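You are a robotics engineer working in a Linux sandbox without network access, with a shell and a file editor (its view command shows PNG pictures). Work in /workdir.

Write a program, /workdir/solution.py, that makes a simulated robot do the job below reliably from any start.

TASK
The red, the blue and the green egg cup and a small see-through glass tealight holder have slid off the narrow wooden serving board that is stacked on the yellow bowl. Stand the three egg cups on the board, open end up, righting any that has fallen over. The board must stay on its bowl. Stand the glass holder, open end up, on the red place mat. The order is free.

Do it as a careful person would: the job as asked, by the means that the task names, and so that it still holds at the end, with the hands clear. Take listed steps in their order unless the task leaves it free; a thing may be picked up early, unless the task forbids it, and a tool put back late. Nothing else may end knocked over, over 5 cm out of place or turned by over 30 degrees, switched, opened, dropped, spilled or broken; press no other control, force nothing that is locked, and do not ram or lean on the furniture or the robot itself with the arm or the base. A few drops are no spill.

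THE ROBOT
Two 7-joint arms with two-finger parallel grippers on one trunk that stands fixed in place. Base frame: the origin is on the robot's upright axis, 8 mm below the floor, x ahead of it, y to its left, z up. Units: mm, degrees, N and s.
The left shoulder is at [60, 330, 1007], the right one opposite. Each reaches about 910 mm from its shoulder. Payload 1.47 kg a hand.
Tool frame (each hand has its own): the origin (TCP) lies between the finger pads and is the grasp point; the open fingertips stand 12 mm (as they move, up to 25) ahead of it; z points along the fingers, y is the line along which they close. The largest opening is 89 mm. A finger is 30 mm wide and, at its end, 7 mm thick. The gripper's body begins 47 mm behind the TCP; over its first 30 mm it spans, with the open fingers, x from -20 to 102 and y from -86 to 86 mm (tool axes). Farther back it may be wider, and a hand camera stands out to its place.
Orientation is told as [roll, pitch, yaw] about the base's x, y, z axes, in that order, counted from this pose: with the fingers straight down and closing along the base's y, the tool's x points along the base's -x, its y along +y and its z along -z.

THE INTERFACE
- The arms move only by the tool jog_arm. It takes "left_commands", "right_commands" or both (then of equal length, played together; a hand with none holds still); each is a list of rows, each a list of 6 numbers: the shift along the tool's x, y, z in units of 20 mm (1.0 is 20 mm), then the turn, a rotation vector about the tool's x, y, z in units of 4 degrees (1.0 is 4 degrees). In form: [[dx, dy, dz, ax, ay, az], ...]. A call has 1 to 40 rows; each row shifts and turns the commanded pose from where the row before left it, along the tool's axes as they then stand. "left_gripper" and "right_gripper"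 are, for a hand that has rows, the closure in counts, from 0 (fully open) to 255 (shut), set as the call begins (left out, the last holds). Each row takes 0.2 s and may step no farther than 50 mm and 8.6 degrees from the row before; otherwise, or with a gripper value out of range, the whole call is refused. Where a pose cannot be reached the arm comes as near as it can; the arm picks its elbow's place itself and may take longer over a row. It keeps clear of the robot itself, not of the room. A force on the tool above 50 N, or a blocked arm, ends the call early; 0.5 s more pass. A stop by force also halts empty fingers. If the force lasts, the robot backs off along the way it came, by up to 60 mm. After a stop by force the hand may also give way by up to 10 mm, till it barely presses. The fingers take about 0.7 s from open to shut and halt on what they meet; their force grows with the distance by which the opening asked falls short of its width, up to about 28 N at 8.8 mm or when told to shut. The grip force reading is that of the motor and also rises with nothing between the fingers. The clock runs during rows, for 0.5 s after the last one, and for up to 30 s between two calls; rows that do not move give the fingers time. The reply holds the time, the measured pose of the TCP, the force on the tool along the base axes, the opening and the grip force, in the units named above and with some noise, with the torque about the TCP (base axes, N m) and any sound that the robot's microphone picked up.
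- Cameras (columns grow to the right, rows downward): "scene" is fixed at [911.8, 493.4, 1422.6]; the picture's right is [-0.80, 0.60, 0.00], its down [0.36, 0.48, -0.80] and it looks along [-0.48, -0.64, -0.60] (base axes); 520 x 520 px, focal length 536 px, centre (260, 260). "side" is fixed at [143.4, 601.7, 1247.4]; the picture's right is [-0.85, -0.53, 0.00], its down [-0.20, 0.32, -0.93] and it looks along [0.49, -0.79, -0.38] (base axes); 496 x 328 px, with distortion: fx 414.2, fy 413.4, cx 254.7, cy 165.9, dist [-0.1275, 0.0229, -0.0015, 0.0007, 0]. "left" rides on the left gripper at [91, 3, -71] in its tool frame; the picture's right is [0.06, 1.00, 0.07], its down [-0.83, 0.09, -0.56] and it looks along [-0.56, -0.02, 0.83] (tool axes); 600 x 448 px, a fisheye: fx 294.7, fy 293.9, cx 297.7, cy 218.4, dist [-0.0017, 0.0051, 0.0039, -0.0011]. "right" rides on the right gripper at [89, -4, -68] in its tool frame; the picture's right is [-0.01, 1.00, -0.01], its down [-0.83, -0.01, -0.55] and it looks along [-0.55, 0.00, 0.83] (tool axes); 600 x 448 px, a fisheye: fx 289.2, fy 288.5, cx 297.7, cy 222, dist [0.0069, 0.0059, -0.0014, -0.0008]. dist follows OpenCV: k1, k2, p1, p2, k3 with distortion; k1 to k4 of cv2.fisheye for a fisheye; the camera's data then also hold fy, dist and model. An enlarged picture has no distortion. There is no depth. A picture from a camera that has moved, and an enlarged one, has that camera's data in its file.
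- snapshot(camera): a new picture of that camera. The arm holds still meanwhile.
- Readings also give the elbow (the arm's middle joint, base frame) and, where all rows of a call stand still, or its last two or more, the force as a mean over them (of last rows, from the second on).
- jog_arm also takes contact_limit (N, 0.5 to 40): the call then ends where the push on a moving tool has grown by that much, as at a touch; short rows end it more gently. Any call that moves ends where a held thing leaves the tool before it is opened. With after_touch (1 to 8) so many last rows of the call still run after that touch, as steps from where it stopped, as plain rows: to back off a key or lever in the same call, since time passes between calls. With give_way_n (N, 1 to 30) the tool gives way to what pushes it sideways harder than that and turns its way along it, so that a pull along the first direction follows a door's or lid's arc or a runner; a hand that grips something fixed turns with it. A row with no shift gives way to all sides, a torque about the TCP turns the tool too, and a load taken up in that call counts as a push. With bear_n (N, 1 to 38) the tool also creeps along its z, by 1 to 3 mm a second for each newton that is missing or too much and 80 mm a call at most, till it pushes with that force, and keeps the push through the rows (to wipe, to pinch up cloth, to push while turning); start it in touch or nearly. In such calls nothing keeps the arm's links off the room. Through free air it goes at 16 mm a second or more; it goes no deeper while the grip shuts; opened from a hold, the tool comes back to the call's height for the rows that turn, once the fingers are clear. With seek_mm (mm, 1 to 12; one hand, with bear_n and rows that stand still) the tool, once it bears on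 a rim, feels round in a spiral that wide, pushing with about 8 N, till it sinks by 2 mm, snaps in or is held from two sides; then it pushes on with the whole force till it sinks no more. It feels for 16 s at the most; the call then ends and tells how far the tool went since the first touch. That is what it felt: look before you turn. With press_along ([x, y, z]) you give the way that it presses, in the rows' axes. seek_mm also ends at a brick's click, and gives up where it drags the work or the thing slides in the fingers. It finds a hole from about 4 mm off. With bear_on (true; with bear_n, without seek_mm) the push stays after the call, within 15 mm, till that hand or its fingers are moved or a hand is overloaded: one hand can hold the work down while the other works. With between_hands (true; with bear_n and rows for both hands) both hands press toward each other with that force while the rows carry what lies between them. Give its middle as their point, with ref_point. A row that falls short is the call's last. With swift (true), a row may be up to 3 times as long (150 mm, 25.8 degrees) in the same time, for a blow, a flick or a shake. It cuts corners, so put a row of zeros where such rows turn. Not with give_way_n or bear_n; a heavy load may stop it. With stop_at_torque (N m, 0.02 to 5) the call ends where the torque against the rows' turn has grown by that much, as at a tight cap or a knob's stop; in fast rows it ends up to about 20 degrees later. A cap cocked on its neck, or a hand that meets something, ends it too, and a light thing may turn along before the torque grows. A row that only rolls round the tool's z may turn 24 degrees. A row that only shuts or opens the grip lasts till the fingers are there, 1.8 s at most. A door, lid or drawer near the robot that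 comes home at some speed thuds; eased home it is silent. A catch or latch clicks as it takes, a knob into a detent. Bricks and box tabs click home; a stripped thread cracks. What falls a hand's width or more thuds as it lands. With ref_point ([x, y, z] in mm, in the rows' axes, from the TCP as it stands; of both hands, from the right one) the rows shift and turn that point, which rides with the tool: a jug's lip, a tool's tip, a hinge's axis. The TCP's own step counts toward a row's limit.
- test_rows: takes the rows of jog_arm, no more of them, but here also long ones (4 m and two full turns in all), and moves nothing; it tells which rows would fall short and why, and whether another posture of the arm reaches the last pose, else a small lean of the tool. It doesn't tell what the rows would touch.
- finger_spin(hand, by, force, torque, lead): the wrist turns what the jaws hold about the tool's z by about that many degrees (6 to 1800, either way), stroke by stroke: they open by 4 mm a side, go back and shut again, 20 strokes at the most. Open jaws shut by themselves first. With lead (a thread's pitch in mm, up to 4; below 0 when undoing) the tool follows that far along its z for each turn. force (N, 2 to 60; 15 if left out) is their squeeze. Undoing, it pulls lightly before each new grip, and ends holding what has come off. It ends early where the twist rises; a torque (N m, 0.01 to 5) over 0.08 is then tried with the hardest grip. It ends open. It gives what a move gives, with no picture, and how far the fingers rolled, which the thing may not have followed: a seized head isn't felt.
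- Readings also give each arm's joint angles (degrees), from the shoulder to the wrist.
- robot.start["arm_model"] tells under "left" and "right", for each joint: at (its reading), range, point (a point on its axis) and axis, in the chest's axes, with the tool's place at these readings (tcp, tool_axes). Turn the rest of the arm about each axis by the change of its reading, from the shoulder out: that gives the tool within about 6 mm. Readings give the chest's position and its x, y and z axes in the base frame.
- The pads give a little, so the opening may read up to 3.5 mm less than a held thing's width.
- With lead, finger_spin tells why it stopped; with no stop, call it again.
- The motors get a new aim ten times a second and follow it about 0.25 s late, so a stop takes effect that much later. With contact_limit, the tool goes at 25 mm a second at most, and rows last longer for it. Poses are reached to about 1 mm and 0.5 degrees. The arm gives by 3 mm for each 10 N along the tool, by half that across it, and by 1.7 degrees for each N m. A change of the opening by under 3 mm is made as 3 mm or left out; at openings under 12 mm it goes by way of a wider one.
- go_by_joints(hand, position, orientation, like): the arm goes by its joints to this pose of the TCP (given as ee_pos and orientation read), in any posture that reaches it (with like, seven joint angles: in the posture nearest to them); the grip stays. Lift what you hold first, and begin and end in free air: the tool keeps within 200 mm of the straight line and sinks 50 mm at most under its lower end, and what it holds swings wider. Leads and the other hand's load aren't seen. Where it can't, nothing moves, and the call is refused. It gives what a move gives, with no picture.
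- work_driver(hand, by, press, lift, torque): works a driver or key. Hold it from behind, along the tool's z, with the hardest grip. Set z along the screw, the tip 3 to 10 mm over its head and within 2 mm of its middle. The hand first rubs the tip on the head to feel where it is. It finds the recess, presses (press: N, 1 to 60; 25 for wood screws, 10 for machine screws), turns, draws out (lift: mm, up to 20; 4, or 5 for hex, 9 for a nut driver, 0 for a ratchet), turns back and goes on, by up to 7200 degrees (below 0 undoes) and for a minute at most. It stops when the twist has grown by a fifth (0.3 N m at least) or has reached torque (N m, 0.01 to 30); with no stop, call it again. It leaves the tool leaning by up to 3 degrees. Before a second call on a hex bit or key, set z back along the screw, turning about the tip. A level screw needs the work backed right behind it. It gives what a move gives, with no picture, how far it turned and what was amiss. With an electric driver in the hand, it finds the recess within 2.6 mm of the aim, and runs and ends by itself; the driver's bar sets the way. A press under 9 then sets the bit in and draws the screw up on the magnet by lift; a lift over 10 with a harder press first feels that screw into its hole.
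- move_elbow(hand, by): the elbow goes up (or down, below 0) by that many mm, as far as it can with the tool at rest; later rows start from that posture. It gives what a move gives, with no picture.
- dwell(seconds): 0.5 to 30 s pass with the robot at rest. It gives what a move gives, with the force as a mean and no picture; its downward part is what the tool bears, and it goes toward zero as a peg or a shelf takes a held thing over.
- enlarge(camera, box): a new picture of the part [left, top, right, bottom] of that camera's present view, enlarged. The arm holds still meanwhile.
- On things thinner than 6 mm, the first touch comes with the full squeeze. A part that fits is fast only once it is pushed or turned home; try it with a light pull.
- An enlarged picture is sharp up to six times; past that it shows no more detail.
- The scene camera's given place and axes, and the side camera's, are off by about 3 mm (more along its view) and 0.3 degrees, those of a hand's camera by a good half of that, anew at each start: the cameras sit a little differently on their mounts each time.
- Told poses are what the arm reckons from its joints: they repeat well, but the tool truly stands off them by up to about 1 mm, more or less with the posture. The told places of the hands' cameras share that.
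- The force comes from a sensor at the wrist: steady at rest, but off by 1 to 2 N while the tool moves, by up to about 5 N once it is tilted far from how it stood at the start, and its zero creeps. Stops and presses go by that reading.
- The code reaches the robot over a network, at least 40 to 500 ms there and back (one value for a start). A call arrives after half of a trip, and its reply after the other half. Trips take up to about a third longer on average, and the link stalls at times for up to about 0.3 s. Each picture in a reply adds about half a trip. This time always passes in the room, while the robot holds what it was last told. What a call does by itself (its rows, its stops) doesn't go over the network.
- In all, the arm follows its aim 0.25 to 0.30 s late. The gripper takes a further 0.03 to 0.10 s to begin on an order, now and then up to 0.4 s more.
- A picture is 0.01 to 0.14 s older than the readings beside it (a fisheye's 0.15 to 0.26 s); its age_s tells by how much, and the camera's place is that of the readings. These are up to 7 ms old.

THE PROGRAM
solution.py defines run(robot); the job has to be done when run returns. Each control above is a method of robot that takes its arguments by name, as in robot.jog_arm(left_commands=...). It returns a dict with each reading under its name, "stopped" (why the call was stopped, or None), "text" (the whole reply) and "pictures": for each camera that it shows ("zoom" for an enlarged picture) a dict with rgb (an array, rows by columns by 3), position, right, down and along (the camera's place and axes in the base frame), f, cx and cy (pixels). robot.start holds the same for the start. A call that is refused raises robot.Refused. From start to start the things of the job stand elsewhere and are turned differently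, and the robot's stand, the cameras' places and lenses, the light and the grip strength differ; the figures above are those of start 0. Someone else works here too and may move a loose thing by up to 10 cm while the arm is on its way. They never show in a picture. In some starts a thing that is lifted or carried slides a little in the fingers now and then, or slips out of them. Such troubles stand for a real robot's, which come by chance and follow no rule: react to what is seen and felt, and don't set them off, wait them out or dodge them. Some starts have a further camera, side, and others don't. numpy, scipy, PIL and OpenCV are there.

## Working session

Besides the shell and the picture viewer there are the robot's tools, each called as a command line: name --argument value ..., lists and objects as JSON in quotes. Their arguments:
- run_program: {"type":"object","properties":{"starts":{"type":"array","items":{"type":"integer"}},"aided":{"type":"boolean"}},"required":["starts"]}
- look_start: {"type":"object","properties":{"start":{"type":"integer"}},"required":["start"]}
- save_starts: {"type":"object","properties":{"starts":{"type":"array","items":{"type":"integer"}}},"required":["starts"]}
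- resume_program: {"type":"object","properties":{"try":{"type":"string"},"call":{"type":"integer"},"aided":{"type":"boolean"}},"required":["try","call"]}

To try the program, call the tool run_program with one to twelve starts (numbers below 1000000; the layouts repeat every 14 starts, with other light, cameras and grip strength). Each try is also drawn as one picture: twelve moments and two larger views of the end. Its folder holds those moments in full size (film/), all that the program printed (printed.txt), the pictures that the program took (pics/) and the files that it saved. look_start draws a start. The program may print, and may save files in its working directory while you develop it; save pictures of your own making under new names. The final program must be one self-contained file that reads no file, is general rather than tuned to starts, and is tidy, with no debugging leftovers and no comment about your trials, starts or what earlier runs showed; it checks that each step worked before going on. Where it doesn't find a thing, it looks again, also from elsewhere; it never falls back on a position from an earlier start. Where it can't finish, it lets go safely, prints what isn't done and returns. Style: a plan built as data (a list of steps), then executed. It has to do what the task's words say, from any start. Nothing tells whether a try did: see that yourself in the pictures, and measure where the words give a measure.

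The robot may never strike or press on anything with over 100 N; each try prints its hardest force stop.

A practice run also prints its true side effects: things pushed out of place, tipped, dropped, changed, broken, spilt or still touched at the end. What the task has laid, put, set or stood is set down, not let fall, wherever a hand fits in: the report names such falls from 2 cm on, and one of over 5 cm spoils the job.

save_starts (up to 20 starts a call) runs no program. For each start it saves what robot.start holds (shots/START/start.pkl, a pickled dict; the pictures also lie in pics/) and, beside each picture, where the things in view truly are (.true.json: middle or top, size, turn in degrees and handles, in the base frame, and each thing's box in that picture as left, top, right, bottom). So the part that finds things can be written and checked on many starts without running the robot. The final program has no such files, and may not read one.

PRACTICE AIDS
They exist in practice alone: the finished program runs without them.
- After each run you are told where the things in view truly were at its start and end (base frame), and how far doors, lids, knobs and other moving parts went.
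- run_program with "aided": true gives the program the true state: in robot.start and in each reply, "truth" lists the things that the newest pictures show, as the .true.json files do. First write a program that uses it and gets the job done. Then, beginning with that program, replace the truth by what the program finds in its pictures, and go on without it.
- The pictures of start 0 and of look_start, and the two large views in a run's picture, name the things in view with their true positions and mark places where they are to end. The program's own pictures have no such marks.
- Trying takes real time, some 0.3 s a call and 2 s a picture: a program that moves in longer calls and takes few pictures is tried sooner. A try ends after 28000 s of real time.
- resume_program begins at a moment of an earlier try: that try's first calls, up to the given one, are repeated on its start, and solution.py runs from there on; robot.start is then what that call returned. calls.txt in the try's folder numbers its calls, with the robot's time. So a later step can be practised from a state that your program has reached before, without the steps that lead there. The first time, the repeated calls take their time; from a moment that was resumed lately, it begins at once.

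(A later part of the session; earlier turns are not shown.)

run_program --starts '[1061,1108,1096,1063,1018,1060,43,1100,1071,47,1008,1017]' --aided true

```text
start 1061: the program ran to its end; ended at 459 s after 176 calls; force stops 0; side effects: none; picture: runs/031_start1061/film.png
truly, at the start (base frame, mm): egg cup middle [541.0, 294.0, 779.0], turned 116.0 degrees; serving board middle [677.0, 12.0, 842.0], turned 90.0 degrees; egg cup middle [538.0, 145.0, 779.0], turned -164.0 degrees; egg cup middle [645.0, 112.0, 778.0], turned 131.0 degrees; tealight holder middle [566.0, -132.0, 788.0], turned -90.0 degrees; place mat middle [693.0, -416.0, 759.0], its own corners [[519.0, -198.0, 760.0], [534.0, -645.0, 760.0], [867.0, -633.0, 760.0], [852.0, -186.0, 760.0]], 100% lying open; enamel bowl middle [674.0, 14.0, 799.0], turned -89.0 degrees
truly, at the end (base frame, mm): egg cup middle [675.0, -43.0, 866.0], turned 82.0 degrees; serving board middle [677.0, 12.0, 842.0], turned 90.0 degrees; egg cup middle [676.0, 13.0, 866.0], turned 140.0 degrees; egg cup middle [678.0, 69.0, 866.0], turned 166.0 degrees; tealight holder middle [667.0, -408.0, 789.0], turned 171.0 degrees; place mat middle [693.0, -416.0, 759.0], its own corners [[519.0, -198.0, 760.0], [534.0, -645.0, 760.0], [867.0, -633.0, 760.0], [852.0, -186.0, 760.0]], 100% lying open; gas lighter middle [782.0, 333.0, 770.0], turned -47.0 degrees; lighter button middle [756.0, 361.0, 784.0], slid to -0.0 (shut 0.0, open 5.0)
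truly, parts that move: coffee mill crank turns from 0 (shut) to 360 (open) degrees: -0 at the start, -0 to -0 on the way, -0 at the end; coffee mill drawer slides from 0 (shut) to 85 (open) mm: 0 at the start, 0 to 0 on the way, 0 at the end; lighter button slides from 0 (shut) to 5 (open) mm: -0 at the start, -0 to -0 on the way, -0 at the end; kitchen scale tare button slides from 0 (shut) to 2 (open) mm: -0 at the start, -0 to -0 on the way, -0 at the end
Setback: the glass one is not where it was expected.

start 1108: the program ran to its end; ended at 321 s after 129 calls; force stops 0; side effects: none; picture: runs/031_start1108/film.png
truly, at the start (base frame, mm): egg cup middle [486.0, 148.0, 762.0], turned 68.0 degrees; serving board middle [635.0, 13.0, 824.0], turned -87.0 degrees; egg cup middle [449.0, 538.0, 762.0], turned 127.0 degrees; egg cup middle [667.0, 233.0, 761.0], turned 104.0 degrees; tealight holder middle [518.0, -132.0, 769.0], turned -87.0 degrees; place mat middle [679.0, -394.0, 741.0], its own corners [[486.0, -192.0, 741.0], [541.0, -636.0, 741.0], [872.0, -595.0, 741.0], [816.0, -151.0, 741.0]], 100% lying open; enamel bowl middle [630.0, 17.0, 781.0], turned -87.0 degrees; lighter button middle [684.0, 420.0, 766.0], slid to -0.0 (shut 0.0, open 5.0); gas lighter middle [705.0, 389.0, 751.0], turned -55.0 degrees
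truly, at the end (base frame, mm): egg cup middle [636.0, -39.0, 849.0], turned 41.0 degrees; serving board middle [635.0, 13.0, 824.0], turned -87.0 degrees; egg cup middle [634.0, 18.0, 849.0], turned -15.0 degrees; egg cup middle [631.0, 70.0, 849.0], turned -169.0 degrees; tealight holder middle [654.0, -384.0, 770.0], turned -113.0 degrees; place mat middle [679.0, -393.0, 741.0], its own corners [[486.0, -192.0, 741.0], [541.0, -636.0, 741.0], [872.0, -595.0, 741.0], [816.0, -151.0, 741.0]], 100% lying open; lighter button middle [684.0, 420.0, 766.0], slid to -0.0 (shut 0.0, open 5.0); gas lighter middle [705.0, 389.0, 751.0], turned -55.0 degrees
truly, parts that move: lighter button slides from 0 (shut) to 5 (open) mm: -0 at the start, -0 to -0 on the way, -0 at the end; coffee mill crank turns from 0 (shut) to 360 (open) degrees: -0 at the start, -0 to -0 on the way, -0 at the end; coffee mill drawer slides from 0 (shut) to 85 (open) mm: 0 at the start, 0 to 0 on the way, 0 at the end; kitchen scale tare button slides from 0 (shut) to 2 (open) mm: -0 at the start, -0 to -0 on the way, -0 at the end

start 1096: the program ran to its end; ended at 353 s after 129 calls; force stops 0; side effects: none; picture: runs/031_start1096/film.png
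truly, at the start (base frame, mm): egg cup middle [473.0, 64.0, 778.0], turned 79.0 degrees; serving board middle [611.0, 24.0, 840.0], turned -104.0 degrees; egg cup middle [698.0, 198.0, 778.0], turned -65.0 degrees; egg cup middle [674.0, 324.0, 776.0], turned -48.0 degrees; tealight holder middle [503.0, -118.0, 785.0], turned -77.0 degrees; place mat middle [652.0, -388.0, 757.0], its own corners [[469.0, -177.0, 757.0], [502.0, -623.0, 757.0], [834.0, -598.0, 757.0], [802.0, -153.0, 757.0]], 100% lying open; enamel bowl middle [610.0, 26.0, 797.0], turned -88.0 degrees
truly, at the end (base frame, mm): egg cup middle [598.0, -29.0, 864.0], turned 86.0 degrees; serving board middle [611.0, 24.0, 840.0], turned -104.0 degrees; egg cup middle [612.0, 26.0, 864.0], turned -67.0 degrees; egg cup middle [624.0, 72.0, 864.0], turned 21.0 degrees; tealight holder middle [653.0, -403.0, 786.0], turned -111.0 degrees; place mat middle [652.0, -388.0, 757.0], its own corners [[469.0, -177.0, 757.0], [502.0, -623.0, 757.0], [834.0, -598.0, 757.0], [802.0, -153.0, 757.0]], 100% lying open; lighter button middle [716.0, 502.0, 781.0], slid to -0.0 (shut 0.0, open 5.0); gas lighter middle [721.0, 465.0, 767.0], turned -83.0 degrees
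truly, parts that move: coffee mill crank turns from 0 (shut) to 360 (open) degrees: -0 at the start, -0 to -0 on the way, -0 at the end; coffee mill drawer slides from 0 (shut) to 85 (open) mm: 0 at the start, 0 to 0 on the way, 0 at the end; lighter button slides from 0 (shut) to 5 (open) mm: -0 at the start, -0 to -0 on the way, -0 at the end; kitchen scale tare button slides from 0 (shut) to 2 (open) mm: -0 at the start, -0 to -0 on the way, -0 at the end

start 1063: the program ran to its end; ended at 364 s after 132 calls; force stops 0; side effects: none; picture: runs/031_start1063/film.png
truly, at the start (base frame, mm): egg cup middle [659.0, 408.0, 777.0], turned -100.0 degrees; serving board middle [631.0, -40.0, 840.0], turned 77.0 degrees; egg cup middle [675.0, 182.0, 777.0], turned -96.0 degrees; egg cup middle [635.0, 158.0, 777.0], turned -88.0 degrees; tealight holder middle [516.0, -143.0, 785.0], turned -78.0 degrees; place mat middle [667.0, -424.0, 757.0], its own corners [[483.0, -215.0, 757.0], [520.0, -661.0, 757.0], [852.0, -633.0, 757.0], [815.0, -188.0, 757.0]], 100% lying open
truly, at the end (base frame, mm): egg cup middle [620.0, -88.0, 863.0], turned -140.0 degrees; serving board middle [631.0, -40.0, 840.0], turned 77.0 degrees; egg cup middle [631.0, -33.0, 863.0], turned 137.0 degrees; egg cup middle [643.0, 19.0, 863.0], turned -104.0 degrees; tealight holder middle [652.0, -415.0, 786.0], turned -111.0 degrees; place mat middle [667.0, -424.0, 757.0], its own corners [[483.0, -215.0, 757.0], [520.0, -661.0, 757.0], [852.0, -633.0, 757.0], [815.0, -188.0, 757.0]], 100% lying open; lighter button middle [741.0, 460.0, 781.0], slid to -0.0 (shut 0.0, open 5.0); gas lighter middle [739.0, 422.0, 767.0], turned -93.0 degrees
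truly, parts that move: coffee mill crank turns from 0 (shut) to 360 (open) degrees: -0 at the start, -0 to -0 on the way, -0 at the end; coffee mill drawer slides from 0 (shut) to 85 (open) mm: 0 at the start, 0 to 0 on the way, 0 at the end; lighter button slides from 0 (shut) to 5 (open) mm: -0 at the start, -0 to -0 on the way, -0 at the end; kitchen scale tare button slides from 0 (shut) to 2 (open) mm: -0 at the start, -0 to -0 on the way, -0 at the end

start 1018: the program ran to its end; ended at 332 s after 129 calls; force stops 0; side effects: none; picture: runs/031_start1018/film.png
truly, at the start (base frame, mm): egg cup middle [668.0, 362.0, 780.0], turned 76.0 degrees; serving board middle [684.0, -34.0, 843.0], turned -91.0 degrees; egg cup middle [574.0, 211.0, 780.0], turned 55.0 degrees; egg cup middle [707.0, 152.0, 778.0], turned -8.0 degrees; tealight holder middle [562.0, -185.0, 788.0], turned -105.0 degrees; place mat middle [695.0, -463.0, 760.0], its own corners [[525.0, -242.0, 760.0], [532.0, -689.0, 760.0], [865.0, -684.0, 760.0], [858.0, -237.0, 760.0]], 100% lying open
truly, at the end (base frame, mm): egg cup middle [684.0, 17.0, 866.0], turned -9.0 degrees; serving board middle [684.0, -34.0, 843.0], turned -91.0 degrees; egg cup middle [683.0, -38.0, 866.0], turned 36.0 degrees; egg cup middle [687.0, -103.0, 866.0], turned -128.0 degrees; tealight holder middle [672.0, -438.0, 789.0], turned -130.0 degrees; place mat middle [695.0, -463.0, 760.0], its own corners [[525.0, -242.0, 760.0], [532.0, -689.0, 760.0], [865.0, -684.0, 760.0], [858.0, -237.0, 760.0]], 100% lying open; lighter button middle [771.0, 414.0, 784.0], slid to -0.0 (shut 0.0, open 5.0); gas lighter middle [798.0, 387.0, 770.0], turned -45.0 degrees
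truly, parts that move: coffee mill crank turns from 0 (shut) to 360 (open) degrees: -0 at the start, -0 to -0 on the way, -0 at the end; coffee mill drawer slides from 0 (shut) to 85 (open) mm: 0 at the start, 0 to 0 on the way, 0 at the end; lighter button slides from 0 (shut) to 5 (open) mm: -0 at the start, -0 to -0 on the way, -0 at the end; kitchen scale tare button slides from 0 (shut) to 2 (open) mm: -0 at the start, -0 to -0 on the way, -0 at the end

start 1060: the program ran to its end; ended at 364 s after 136 calls; force stops 0; side effects: none; picture: runs/031_start1060/film.png
truly, at the start (base frame, mm): egg cup middle [668.0, 362.0, 780.0], turned 76.0 degrees; serving board middle [684.0, -34.0, 843.0], turned -91.0 degrees; egg cup middle [573.0, 211.0, 780.0], turned 55.0 degrees; egg cup middle [707.0, 152.0, 778.0], turned -8.0 degrees; tealight holder middle [562.0, -185.0, 788.0], turned -105.0 degrees; place mat middle [695.0, -463.0, 760.0], its own corners [[525.0, -242.0, 760.0], [533.0, -689.0, 760.0], [866.0, -683.0, 760.0], [858.0, -236.0, 760.0]], 100% lying open
truly, at the end (base frame, mm): egg cup middle [684.0, -89.0, 866.0], turned -8.0 degrees; serving board middle [684.0, -34.0, 843.0], turned -91.0 degrees; egg cup middle [687.0, -35.0, 866.0], turned 37.0 degrees; egg cup middle [684.0, 18.0, 866.0], turned 127.0 degrees; tealight holder middle [672.0, -439.0, 789.0], turned -130.0 degrees; place mat middle [695.0, -463.0, 760.0], its own corners [[525.0, -242.0, 760.0], [533.0, -689.0, 760.0], [866.0, -683.0, 760.0], [858.0, -236.0, 760.0]], 100% lying open; lighter button middle [771.0, 414.0, 784.0], slid to -0.0 (shut 0.0, open 5.0); gas lighter middle [797.0, 387.0, 770.0], turned -45.0 degrees
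truly, parts that move: coffee mill crank turns from 0 (shut) to 360 (open) degrees: -0 at the start, -0 to -0 on the way, -0 at the end; coffee mill drawer slides from 0 (shut) to 85 (open) mm: 0 at the start, 0 to 0 on the way, 0 at the end; lighter button slides from 0 (shut) to 5 (open) mm: -0 at the start, -0 to -0 on the way, -0 at the end; kitchen scale tare button slides from 0 (shut) to 2 (open) mm: -0 at the start, -0 to -0 on the way, -0 at the end

start 43: the program ran to its end; ended at 338 s after 132 calls; force stops 0; side effects: none; picture: runs/031_start43/film.png
truly, at the start (base frame, mm): egg cup middle [493.0, 187.0, 773.0], turned -122.0 degrees; serving board middle [618.0, 72.0, 836.0], turned -73.0 degrees; egg cup middle [502.0, 616.0, 773.0], turned 20.0 degrees; egg cup middle [667.0, 271.0, 772.0], turned 29.0 degrees; tealight holder middle [523.0, -93.0, 782.0], turned -84.0 degrees; place mat middle [695.0, -348.0, 753.0], its own corners [[494.0, -154.0, 754.0], [566.0, -596.0, 754.0], [895.0, -542.0, 754.0], [823.0, -101.0, 754.0]], 100% lying open; enamel bowl middle [622.0, 71.0, 793.0], turned -83.0 degrees
truly, at the end (base frame, mm): egg cup middle [620.0, 68.0, 860.0], turned 170.0 degrees; serving board middle [618.0, 72.0, 836.0], turned -73.0 degrees; egg cup middle [637.0, 17.0, 860.0], turned -38.0 degrees; egg cup middle [603.0, 122.0, 860.0], turned 41.0 degrees; tealight holder middle [672.0, -318.0, 783.0], turned -113.0 degrees; place mat middle [695.0, -348.0, 753.0], its own corners [[494.0, -154.0, 754.0], [566.0, -596.0, 754.0], [895.0, -542.0, 754.0], [823.0, -101.0, 754.0]], 100% lying open; lighter button middle [671.0, 473.0, 778.0], slid to -0.0 (shut 0.0, open 5.0); gas lighter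 middle [690.0, 441.0, 764.0], turned -58.0 degrees
truly, parts that move: coffee mill crank turns from 0 (shut) to 360 (open) degrees: -0 at the start, -0 to -0 on the way, -0 at the end; coffee mill drawer slides from 0 (shut) to 85 (open) mm: 0 at the start, 0 to 0 on the way, 0 at the end; lighter button slides from 0 (shut) to 5 (open) mm: -0 at the start, -0 to -0 on the way, -0 at the end; kitchen scale tare button slides from 0 (shut) to 2 (open) mm: -0 at the start, -0 to -0 on the way, -0 at the end

start 1100: the program ran to its end; ended at 340 s after 129 calls; force stops 0; side effects: none; picture: runs/031_start1100/film.png
truly, at the start (base frame, mm): egg cup middle [636.0, 313.0, 769.0], turned -169.0 degrees; serving board middle [651.0, 34.0, 832.0], turned 104.0 degrees; egg cup middle [598.0, 560.0, 769.0], turned 31.0 degrees; egg cup middle [648.0, 216.0, 769.0], turned -85.0 degrees; tealight holder middle [552.0, -102.0, 777.0], turned -73.0 degrees; place mat middle [708.0, -364.0, 749.0], its own corners [[514.0, -164.0, 749.0], [572.0, -608.0, 749.0], [902.0, -564.0, 749.0], [844.0, -121.0, 749.0]], 100% lying open; enamel bowl middle [653.0, 33.0, 789.0], turned -75.0 degrees
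truly, at the end (base frame, mm): egg cup middle [651.0, 32.0, 855.0], turned 96.0 degrees; serving board middle [651.0, 34.0, 832.0], turned 104.0 degrees; egg cup middle [667.0, -22.0, 855.0], turned -20.0 degrees; egg cup middle [639.0, 88.0, 855.0], turned -82.0 degrees; tealight holder middle [683.0, -336.0, 778.0], turned -95.0 degrees; place mat middle [708.0, -364.0, 749.0], its own corners [[514.0, -164.0, 749.0], [572.0, -608.0, 749.0], [902.0, -564.0, 749.0], [844.0, -121.0, 749.0]], 100% lying open; lighter button middle [725.0, 451.0, 773.0], slid to -0.0 (shut 0.0, open 5.0); gas lighter middle [734.0, 415.0, 759.0], turned -76.0 degrees
truly, parts that move: coffee mill crank turns from 0 (shut) to 360 (open) degrees: -0 at the start, -0 to -0 on the way, -0 at the end; coffee mill drawer slides from 0 (shut) to 85 (open) mm: 0 at the start, 0 to 0 on the way, 0 at the end; lighter button slides from 0 (shut) to 5 (open) mm: -0 at the start, -0 to -0 on the way, -0 at the end; kitchen scale tare button slides from 0 (shut) to 2 (open) mm: -0 at the start, -0 to -0 on the way, -0 at the end

start 1071: the program ran to its end; ended at 360 s after 129 calls; force stops 0; side effects: none; picture: runs/031_start1071/film.png
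truly, at the start (base frame, mm): egg cup middle [697.0, 137.0, 774.0], turned 49.0 degrees; serving board middle [593.0, -92.0, 837.0], turned -72.0 degrees; egg cup middle [664.0, 283.0, 774.0], turned -2.0 degrees; egg cup middle [630.0, 94.0, 774.0], turned -96.0 degrees; tealight holder middle [467.0, -182.0, 783.0], turned -87.0 degrees; place mat middle [574.0, -486.0, 755.0], its own corners [[423.0, -252.0, 755.0], [393.0, -698.0, 755.0], [726.0, -721.0, 755.0], [755.0, -275.0, 755.0]], 100% lying open; enamel bowl middle [592.0, -86.0, 794.0], turned -104.0 degrees; coffee mill crank middle [811.0, -22.0, 938.0], turned to -0.0 degrees (shut 0.0, open 360.0)
truly, at the end (base frame, mm): egg cup middle [591.0, -83.0, 861.0], turned -35.0 degrees; serving board middle [593.0, -92.0, 837.0], turned -72.0 degrees; egg cup middle [608.0, -138.0, 861.0], turned -45.0 degrees; egg cup middle [573.0, -33.0, 861.0], turned 177.0 degrees; tealight holder middle [571.0, -522.0, 784.0], turned -135.0 degrees; place mat middle [574.0, -486.0, 755.0], its own corners [[423.0, -252.0, 755.0], [393.0, -698.0, 755.0], [726.0, -721.0, 755.0], [755.0, -275.0, 755.0]], 100% lying open; lighter button middle [728.0, 333.0, 779.0], slid to -0.0 (shut 0.0, open 5.0); gas lighter middle [730.0, 296.0, 765.0], turned -88.0 degrees
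truly, parts that move: coffee mill crank turns from 0 (shut) to 360 (open) degrees: -0 at the start, -0 to -0 on the way, -0 at the end; coffee mill drawer slides from 0 (shut) to 85 (open) mm: 0 at the start, 0 to 0 on the way, 0 at the end; lighter button slides from 0 (shut) to 5 (open) mm: -0 at the start, -0 to -0 on the way, -0 at the end; kitchen scale tare button slides from 0 (shut) to 2 (open) mm: -0 at the start, -0 to -0 on the way, -0 at the end

start 47: the program ran to its end; ended at 314 s after 129 calls; force stops 0; side effects: none; picture: runs/031_start47/film.png
truly, at the start (base frame, mm): egg cup middle [528.0, 133.0, 775.0], turned -55.0 degrees; serving board middle [602.0, -106.0, 838.0], turned 96.0 degrees; egg cup middle [595.0, 226.0, 775.0], turned -40.0 degrees; egg cup middle [658.0, 273.0, 775.0], turned -174.0 degrees; tealight holder middle [472.0, -225.0, 783.0], turned -107.0 degrees; place mat middle [575.0, -521.0, 755.0], its own corners [[423.0, -287.0, 755.0], [394.0, -733.0, 755.0], [727.0, -754.0, 755.0], [755.0, -308.0, 755.0]], 100% lying open; enamel bowl middle [601.0, -101.0, 794.0], turned -84.0 degrees
truly, at the end (base frame, mm): egg cup middle [606.0, -153.0, 861.0], turned -61.0 degrees; serving board middle [602.0, -106.0, 838.0], turned 96.0 degrees; egg cup middle [596.0, -44.0, 861.0], turned -92.0 degrees; egg cup middle [601.0, -100.0, 861.0], turned 90.0 degrees; tealight holder middle [576.0, -552.0, 784.0], turned -151.0 degrees; place mat middle [575.0, -521.0, 755.0], its own corners [[423.0, -287.0, 755.0], [394.0, -733.0, 755.0], [727.0, -754.0, 755.0], [755.0, -308.0, 755.0]], 100% lying open
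truly, parts that move: coffee mill crank turns from 0 (shut) to 360 (open) degrees: -0 at the start, -0 to -0 on the way, -0 at the end; coffee mill drawer slides from 0 (shut) to 85 (open) mm: 0 at the start, 0 to 0 on the way, 0 at the end; lighter button slides from 0 (shut) to 5 (open) mm: -0 at the start, -0 to -0 on the way, -0 at the end; kitchen scale tare button slides from 0 (shut) to 2 (open) mm: -0 at the start, -0 to -0 on the way, -0 at the end

start 1008: the program ran to its end; ended at 433 s after 170 calls; force stops 0; side effects: none; picture: runs/031_start1008/film.png
truly, at the start (base frame, mm): egg cup middle [666.0, 156.0, 778.0], turned 135.0 degrees; serving board middle [643.0, -43.0, 841.0], turned 101.0 degrees; egg cup middle [552.0, 132.0, 778.0], turned 146.0 degrees; egg cup middle [724.0, 39.0, 777.0], turned 51.0 degrees; tealight holder middle [536.0, -168.0, 787.0], turned -99.0 degrees; place mat middle [658.0, -461.0, 759.0], its own corners [[495.0, -235.0, 759.0], [488.0, -682.0, 759.0], [821.0, -687.0, 759.0], [828.0, -240.0, 759.0]], 100% lying open
truly, at the end (base frame, mm): egg cup middle [643.0, -43.0, 865.0], turned 150.0 degrees; serving board middle [643.0, -43.0, 841.0], turned 101.0 degrees; egg cup middle [652.0, -95.0, 865.0], turned 123.0 degrees; egg cup middle [632.0, 15.0, 865.0], turned 94.0 degrees; tealight holder middle [642.0, -474.0, 788.0], turned -132.0 degrees; place mat middle [658.0, -461.0, 759.0], its own corners [[495.0, -235.0, 759.0], [488.0, -682.0, 759.0], [821.0, -687.0, 759.0], [828.0, -240.0, 759.0]], 100% lying open
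truly, parts that move: coffee mill crank turns from 0 (shut) to 360 (open) degrees: -0 at the start, -0 to -0 on the way, -0 at the end; coffee mill drawer slides from 0 (shut) to 85 (open) mm: 0 at the start, 0 to 0 on the way, 0 at the end; lighter button slides from 0 (shut) to 5 (open) mm: -0 at the start, -0 to -0 on the way, -0 at the end
Setback: the left arm fell short.

start 1017: the program ran to its end; ended at 362 s after 132 calls; force stops 0; side effects: none; picture: runs/031_start1017/film.png
truly, at the start (base frame, mm): egg cup middle [690.0, 221.0, 775.0], turned -173.0 degrees; serving board middle [597.0, 38.0, 838.0], turned 121.0 degrees; egg cup middle [507.0, 208.0, 775.0], turned 10.0 degrees; egg cup middle [620.0, 204.0, 775.0], turned -88.0 degrees; tealight holder middle [553.0, -102.0, 783.0], turned 170.0 degrees; place mat middle [647.0, -379.0, 755.0], its own corners [[464.0, -168.0, 755.0], [497.0, -614.0, 755.0], [829.0, -589.0, 755.0], [796.0, -144.0, 755.0]], 100% lying open; enamel bowl middle [597.0, 33.0, 794.0], turned -87.0 degrees
truly, at the end (base frame, mm): egg cup middle [599.0, 38.0, 862.0], turned 114.0 degrees; serving board middle [597.0, 38.0, 838.0], turned 121.0 degrees; egg cup middle [572.0, 85.0, 862.0], turned 8.0 degrees; egg cup middle [630.0, -10.0, 862.0], turned -96.0 degrees; tealight holder middle [653.0, -384.0, 784.0], turned 143.0 degrees; place mat middle [647.0, -379.0, 755.0], its own corners [[464.0, -168.0, 755.0], [497.0, -614.0, 755.0], [829.0, -589.0, 755.0], [796.0, -144.0, 755.0]], 100% lying open; lighter button middle [678.0, 452.0, 779.0], slid to -0.0 (shut 0.0, open 5.0); gas lighter middle [688.0, 416.0, 765.0], turned -75.0 degrees
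truly, parts that move: coffee mill crank turns from 0 (shut) to 360 (open) degrees: -0 at the start, -0 to -0 on the way, -0 at the end; coffee mill drawer slides from 0 (shut) to 85 (open) mm: 0 at the start, 0 to 0 on the way, 0 at the end; lighter button slides from 0 (shut) to 5 (open) mm: -0 at the start, -0 to -0 on the way, -0 at the end
```

```bash
cd /workdir && ls && wc -l src/*.py && python3 dev/moves.py 031 | tail -40; grep -B8 -A5 SETBACK runs/031_start1008/log.txt
```

```text
dev
pics
runs
shots
solution.py
src
start0
view
  173 src/10_geometry.py
   86 src/20_view.py
  175 src/30_scene.py
  103 src/40_find.py
   91 src/42_table.py
  371 src/44_cups.py
  151 src/50_arm.py
  326 src/60_plan.py
  330 src/70_job.py
 1806 total
031_start1008 #54-58 ('pick', 'blue') egg cup [552.0, 132.0, 778.0] 0 -> [550.0, 132.0, 809.0] 1 31
031_start1008 #75-79 ('pick', 'green') egg cup [666.0, 156.0, 778.0] 0 -> [667.0, 157.0, 807.0] 0 29
031_start1008 #138-142 ('pick', 'red') egg cup [641.0, 268.0, 777.0] 88 -> [641.0, 268.0, 807.0] 87 30
031_start1017 #54-58 ('pick', 'red') egg cup [620.0, 204.0, 775.0] 0 -> [619.0, 203.0, 805.0] 0 30
031_start1017 #78-82 ('pick', 'green') egg cup [690.0, 221.0, 775.0] 0 -> [690.0, 221.0, 805.0] 1 30
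031_start1017 #101-105 ('pick', 'blue') egg cup [507.0, 208.0, 775.0] 0 -> [508.0, 209.0, 805.0] 1 30
031_start1018 #54-58 ('pick', 'blue') egg cup [574.0, 211.0, 780.0] 0 -> [573.0, 211.0, 809.0] 0 29
031_start1018 #75-79 ('pick', 'green') egg cup [668.0, 362.0, 780.0] 0 -> [669.0, 361.0, 809.0] 1 29
031_start1018 #98-102 ('pick', 'red') egg cup [707.0, 152.0, 778.0] 88 -> [707.0, 153.0, 808.0] 87 30
031_start1060 #54-58 ('pick', 'blue') egg cup [573.0, 211.0, 780.0] 0 -> [574.0, 213.0, 809.0] 2 29
031_start1060 #78-82 ('pick', 'green') egg cup [668.0, 362.0, 780.0] 0 -> [667.0, 365.0, 810.0] 1 30
031_start1060 #104-108 ('pick', 'red') egg cup [707.0, 152.0, 778.0] 88 -> [704.0, 151.0, 808.0] 86 30
031_start1061 #31-34 ('pick', 'glass') tealight holder [566.0, -132.0, 788.0] 0 -> [641.0, -120.0, 788.0] 0 76
031_start1061 #80-84 ('pick', 'green') egg cup [541.0, 294.0, 779.0] 0 -> [541.0, 294.0, 810.0] 0 31
031_start1061 #101-105 ('pick', 'blue') egg cup [538.0, 145.0, 779.0] 0 -> [537.0, 145.0, 808.0] 0 29
031_start1061 #124-128 ('pick', 'red') egg cup [645.0, 112.0, 778.0] 86 -> [615.0, 164.0, 788.0] 90 61
031_start1061 #145-149 ('pick', 'red') egg cup [631.0, 287.0, 778.0] 84 -> [630.0, 288.0, 810.0] 85 32
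031_start1063 #54-58 ('pick', 'green') egg cup [659.0, 408.0, 777.0] 0 -> [659.0, 409.0, 806.0] 1 29
031_start1063 #78-82 ('pick', 'blue') egg cup [675.0, 182.0, 777.0] 0 -> [675.0, 183.0, 805.0] 1 28
031_start1063 #101-105 ('pick', 'red') egg cup [635.0, 158.0, 777.0] 0 -> [634.0, 159.0, 807.0] 0 30
031_start1071 #54-58 ('pick', 'blue') egg cup [664.0, 283.0, 774.0] 0 -> [664.0, 284.0, 804.0] 1 30
031_start1071 #75-79 ('pick', 'green') egg cup [697.0, 137.0, 774.0] 0 -> [697.0, 139.0, 805.0] 1 31
031_start1071 #98-102 ('pick', 'red') egg cup [630.0, 94.0, 774.0] 0 -> [630.0, 94.0, 804.0] 0 30
031_start1096 #54-58 ('pick', 'green') egg cup [473.0, 64.0, 778.0] 0 -> [473.0, 64.0, 809.0] 1 31
031_start1096 #75-79 ('pick', 'blue') egg cup [698.0, 198.0, 778.0] 0 -> [699.0, 199.0, 807.0] 1 29
031_start1096 #98-102 ('pick', 'red') egg cup [674.0, 324.0, 776.0] 88 -> [676.0, 324.0, 807.0] 88 31
031_start1100 #54-58 ('pick', 'blue') egg cup [598.0, 560.0, 769.0] 0 -> [598.0, 559.0, 799.0] 0 30
031_start1100 #75-79 ('pick', 'green') egg cup [636.0, 313.0, 769.0] 0 -> [637.0, 314.0, 799.0] 3 30
031_start1100 #98-102 ('pick', 'red') egg cup [648.0, 216.0, 769.0] 0 -> [630.0, 268.0, 799.0] 0 63
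031_start1108 #54-58 ('pick', 'green') egg cup [486.0, 148.0, 762.0] 0 -> [486.0, 148.0, 791.0] 1 29
031_start1108 #75-79 ('pick', 'blue') egg cup [449.0, 538.0, 762.0] 0 -> [449.0, 538.0, 792.0] 0 30
031_start1108 #98-102 ('pick', 'red') egg cup [667.0, 233.0, 761.0] 88 -> [668.0, 292.0, 790.0] 88 66
031_start43 #57-61 ('pick', 'blue') egg cup [502.0, 616.0, 773.0] 0 -> [502.0, 616.0, 803.0] 1 30
031_start43 #78-82 ('pick', 'green') egg cup [493.0, 187.0, 773.0] 0 -> [493.0, 186.0, 803.0] 0 30
031_start43 #101-105 ('pick', 'red') egg cup [667.0, 271.0, 772.0] 88 -> [668.0, 270.0, 801.0] 89 29
031_start47 #54-58 ('pick', 'green') egg cup [528.0, 133.0, 775.0] 0 -> [529.0, 132.0, 805.0] 1 30
031_start47 #75-79 ('pick', 'red') egg cup [658.0, 273.0, 775.0] 0 -> [658.0, 272.0, 804.0] 1 29
031_start47 #98-102 ('pick', 'blue') egg cup [595.0, 226.0, 775.0] 0 -> [594.0, 226.0, 805.0] 0 30
    release dz -6.2
    at [644.2 -43.1 866.0] tilt0 err [ 1.2 -0.1  1.0] tilt 0
#89 t241 inspect red
    at [728.1  38.8 778.4] tilt86 err [ 4.1 -0.2  1.4] tilt 88
#95 t250 pick red
    p[721.9  47.3 801.2] h44 t-35 r24 w41+19 held[12.0  0.0 22.0] [0.0 1.0 0.0] gap11.9 top140 cpu4
    at [727.4  39.8 778.4] tilt86 err [3.4 0.8 1.4] tilt 88
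    gripped 40.6 [-0.5, 0.6, 7.7] [5.0, 63.4, 13.6, 55.1, 33.2, 64.1, 39.3]
  SETBACK the left arm fell short [725.5  90.6 841.6] 40.6 [1.2, 59.3, 13.1, 56.5, 32.8, 69.0, 38.7]
#101 t274 put red
    p[634.2 264.8 801.8] h26 t0 r0 w41+19 held[12.0  0.0 22.0] [0.0 1.0 0.0] gap85.9 top97 cpu0
    load [11.9  0.0 29.3] [0.0 1.0 0.0] tilt90 err [ 0.5  1.2 -4.4] tilt 88
    p[634.3 264.8 809.1] h26 t0 r0 w41+19 held[11.9  0.0 29.3] [0.0 1.0 0.0] gap86.1 top104 cpu0
    load [11.7  0.0 29.8] [0.0 1.0 0.0] tilt90 err [-0.1  0.3 -4.9] tilt 88
```

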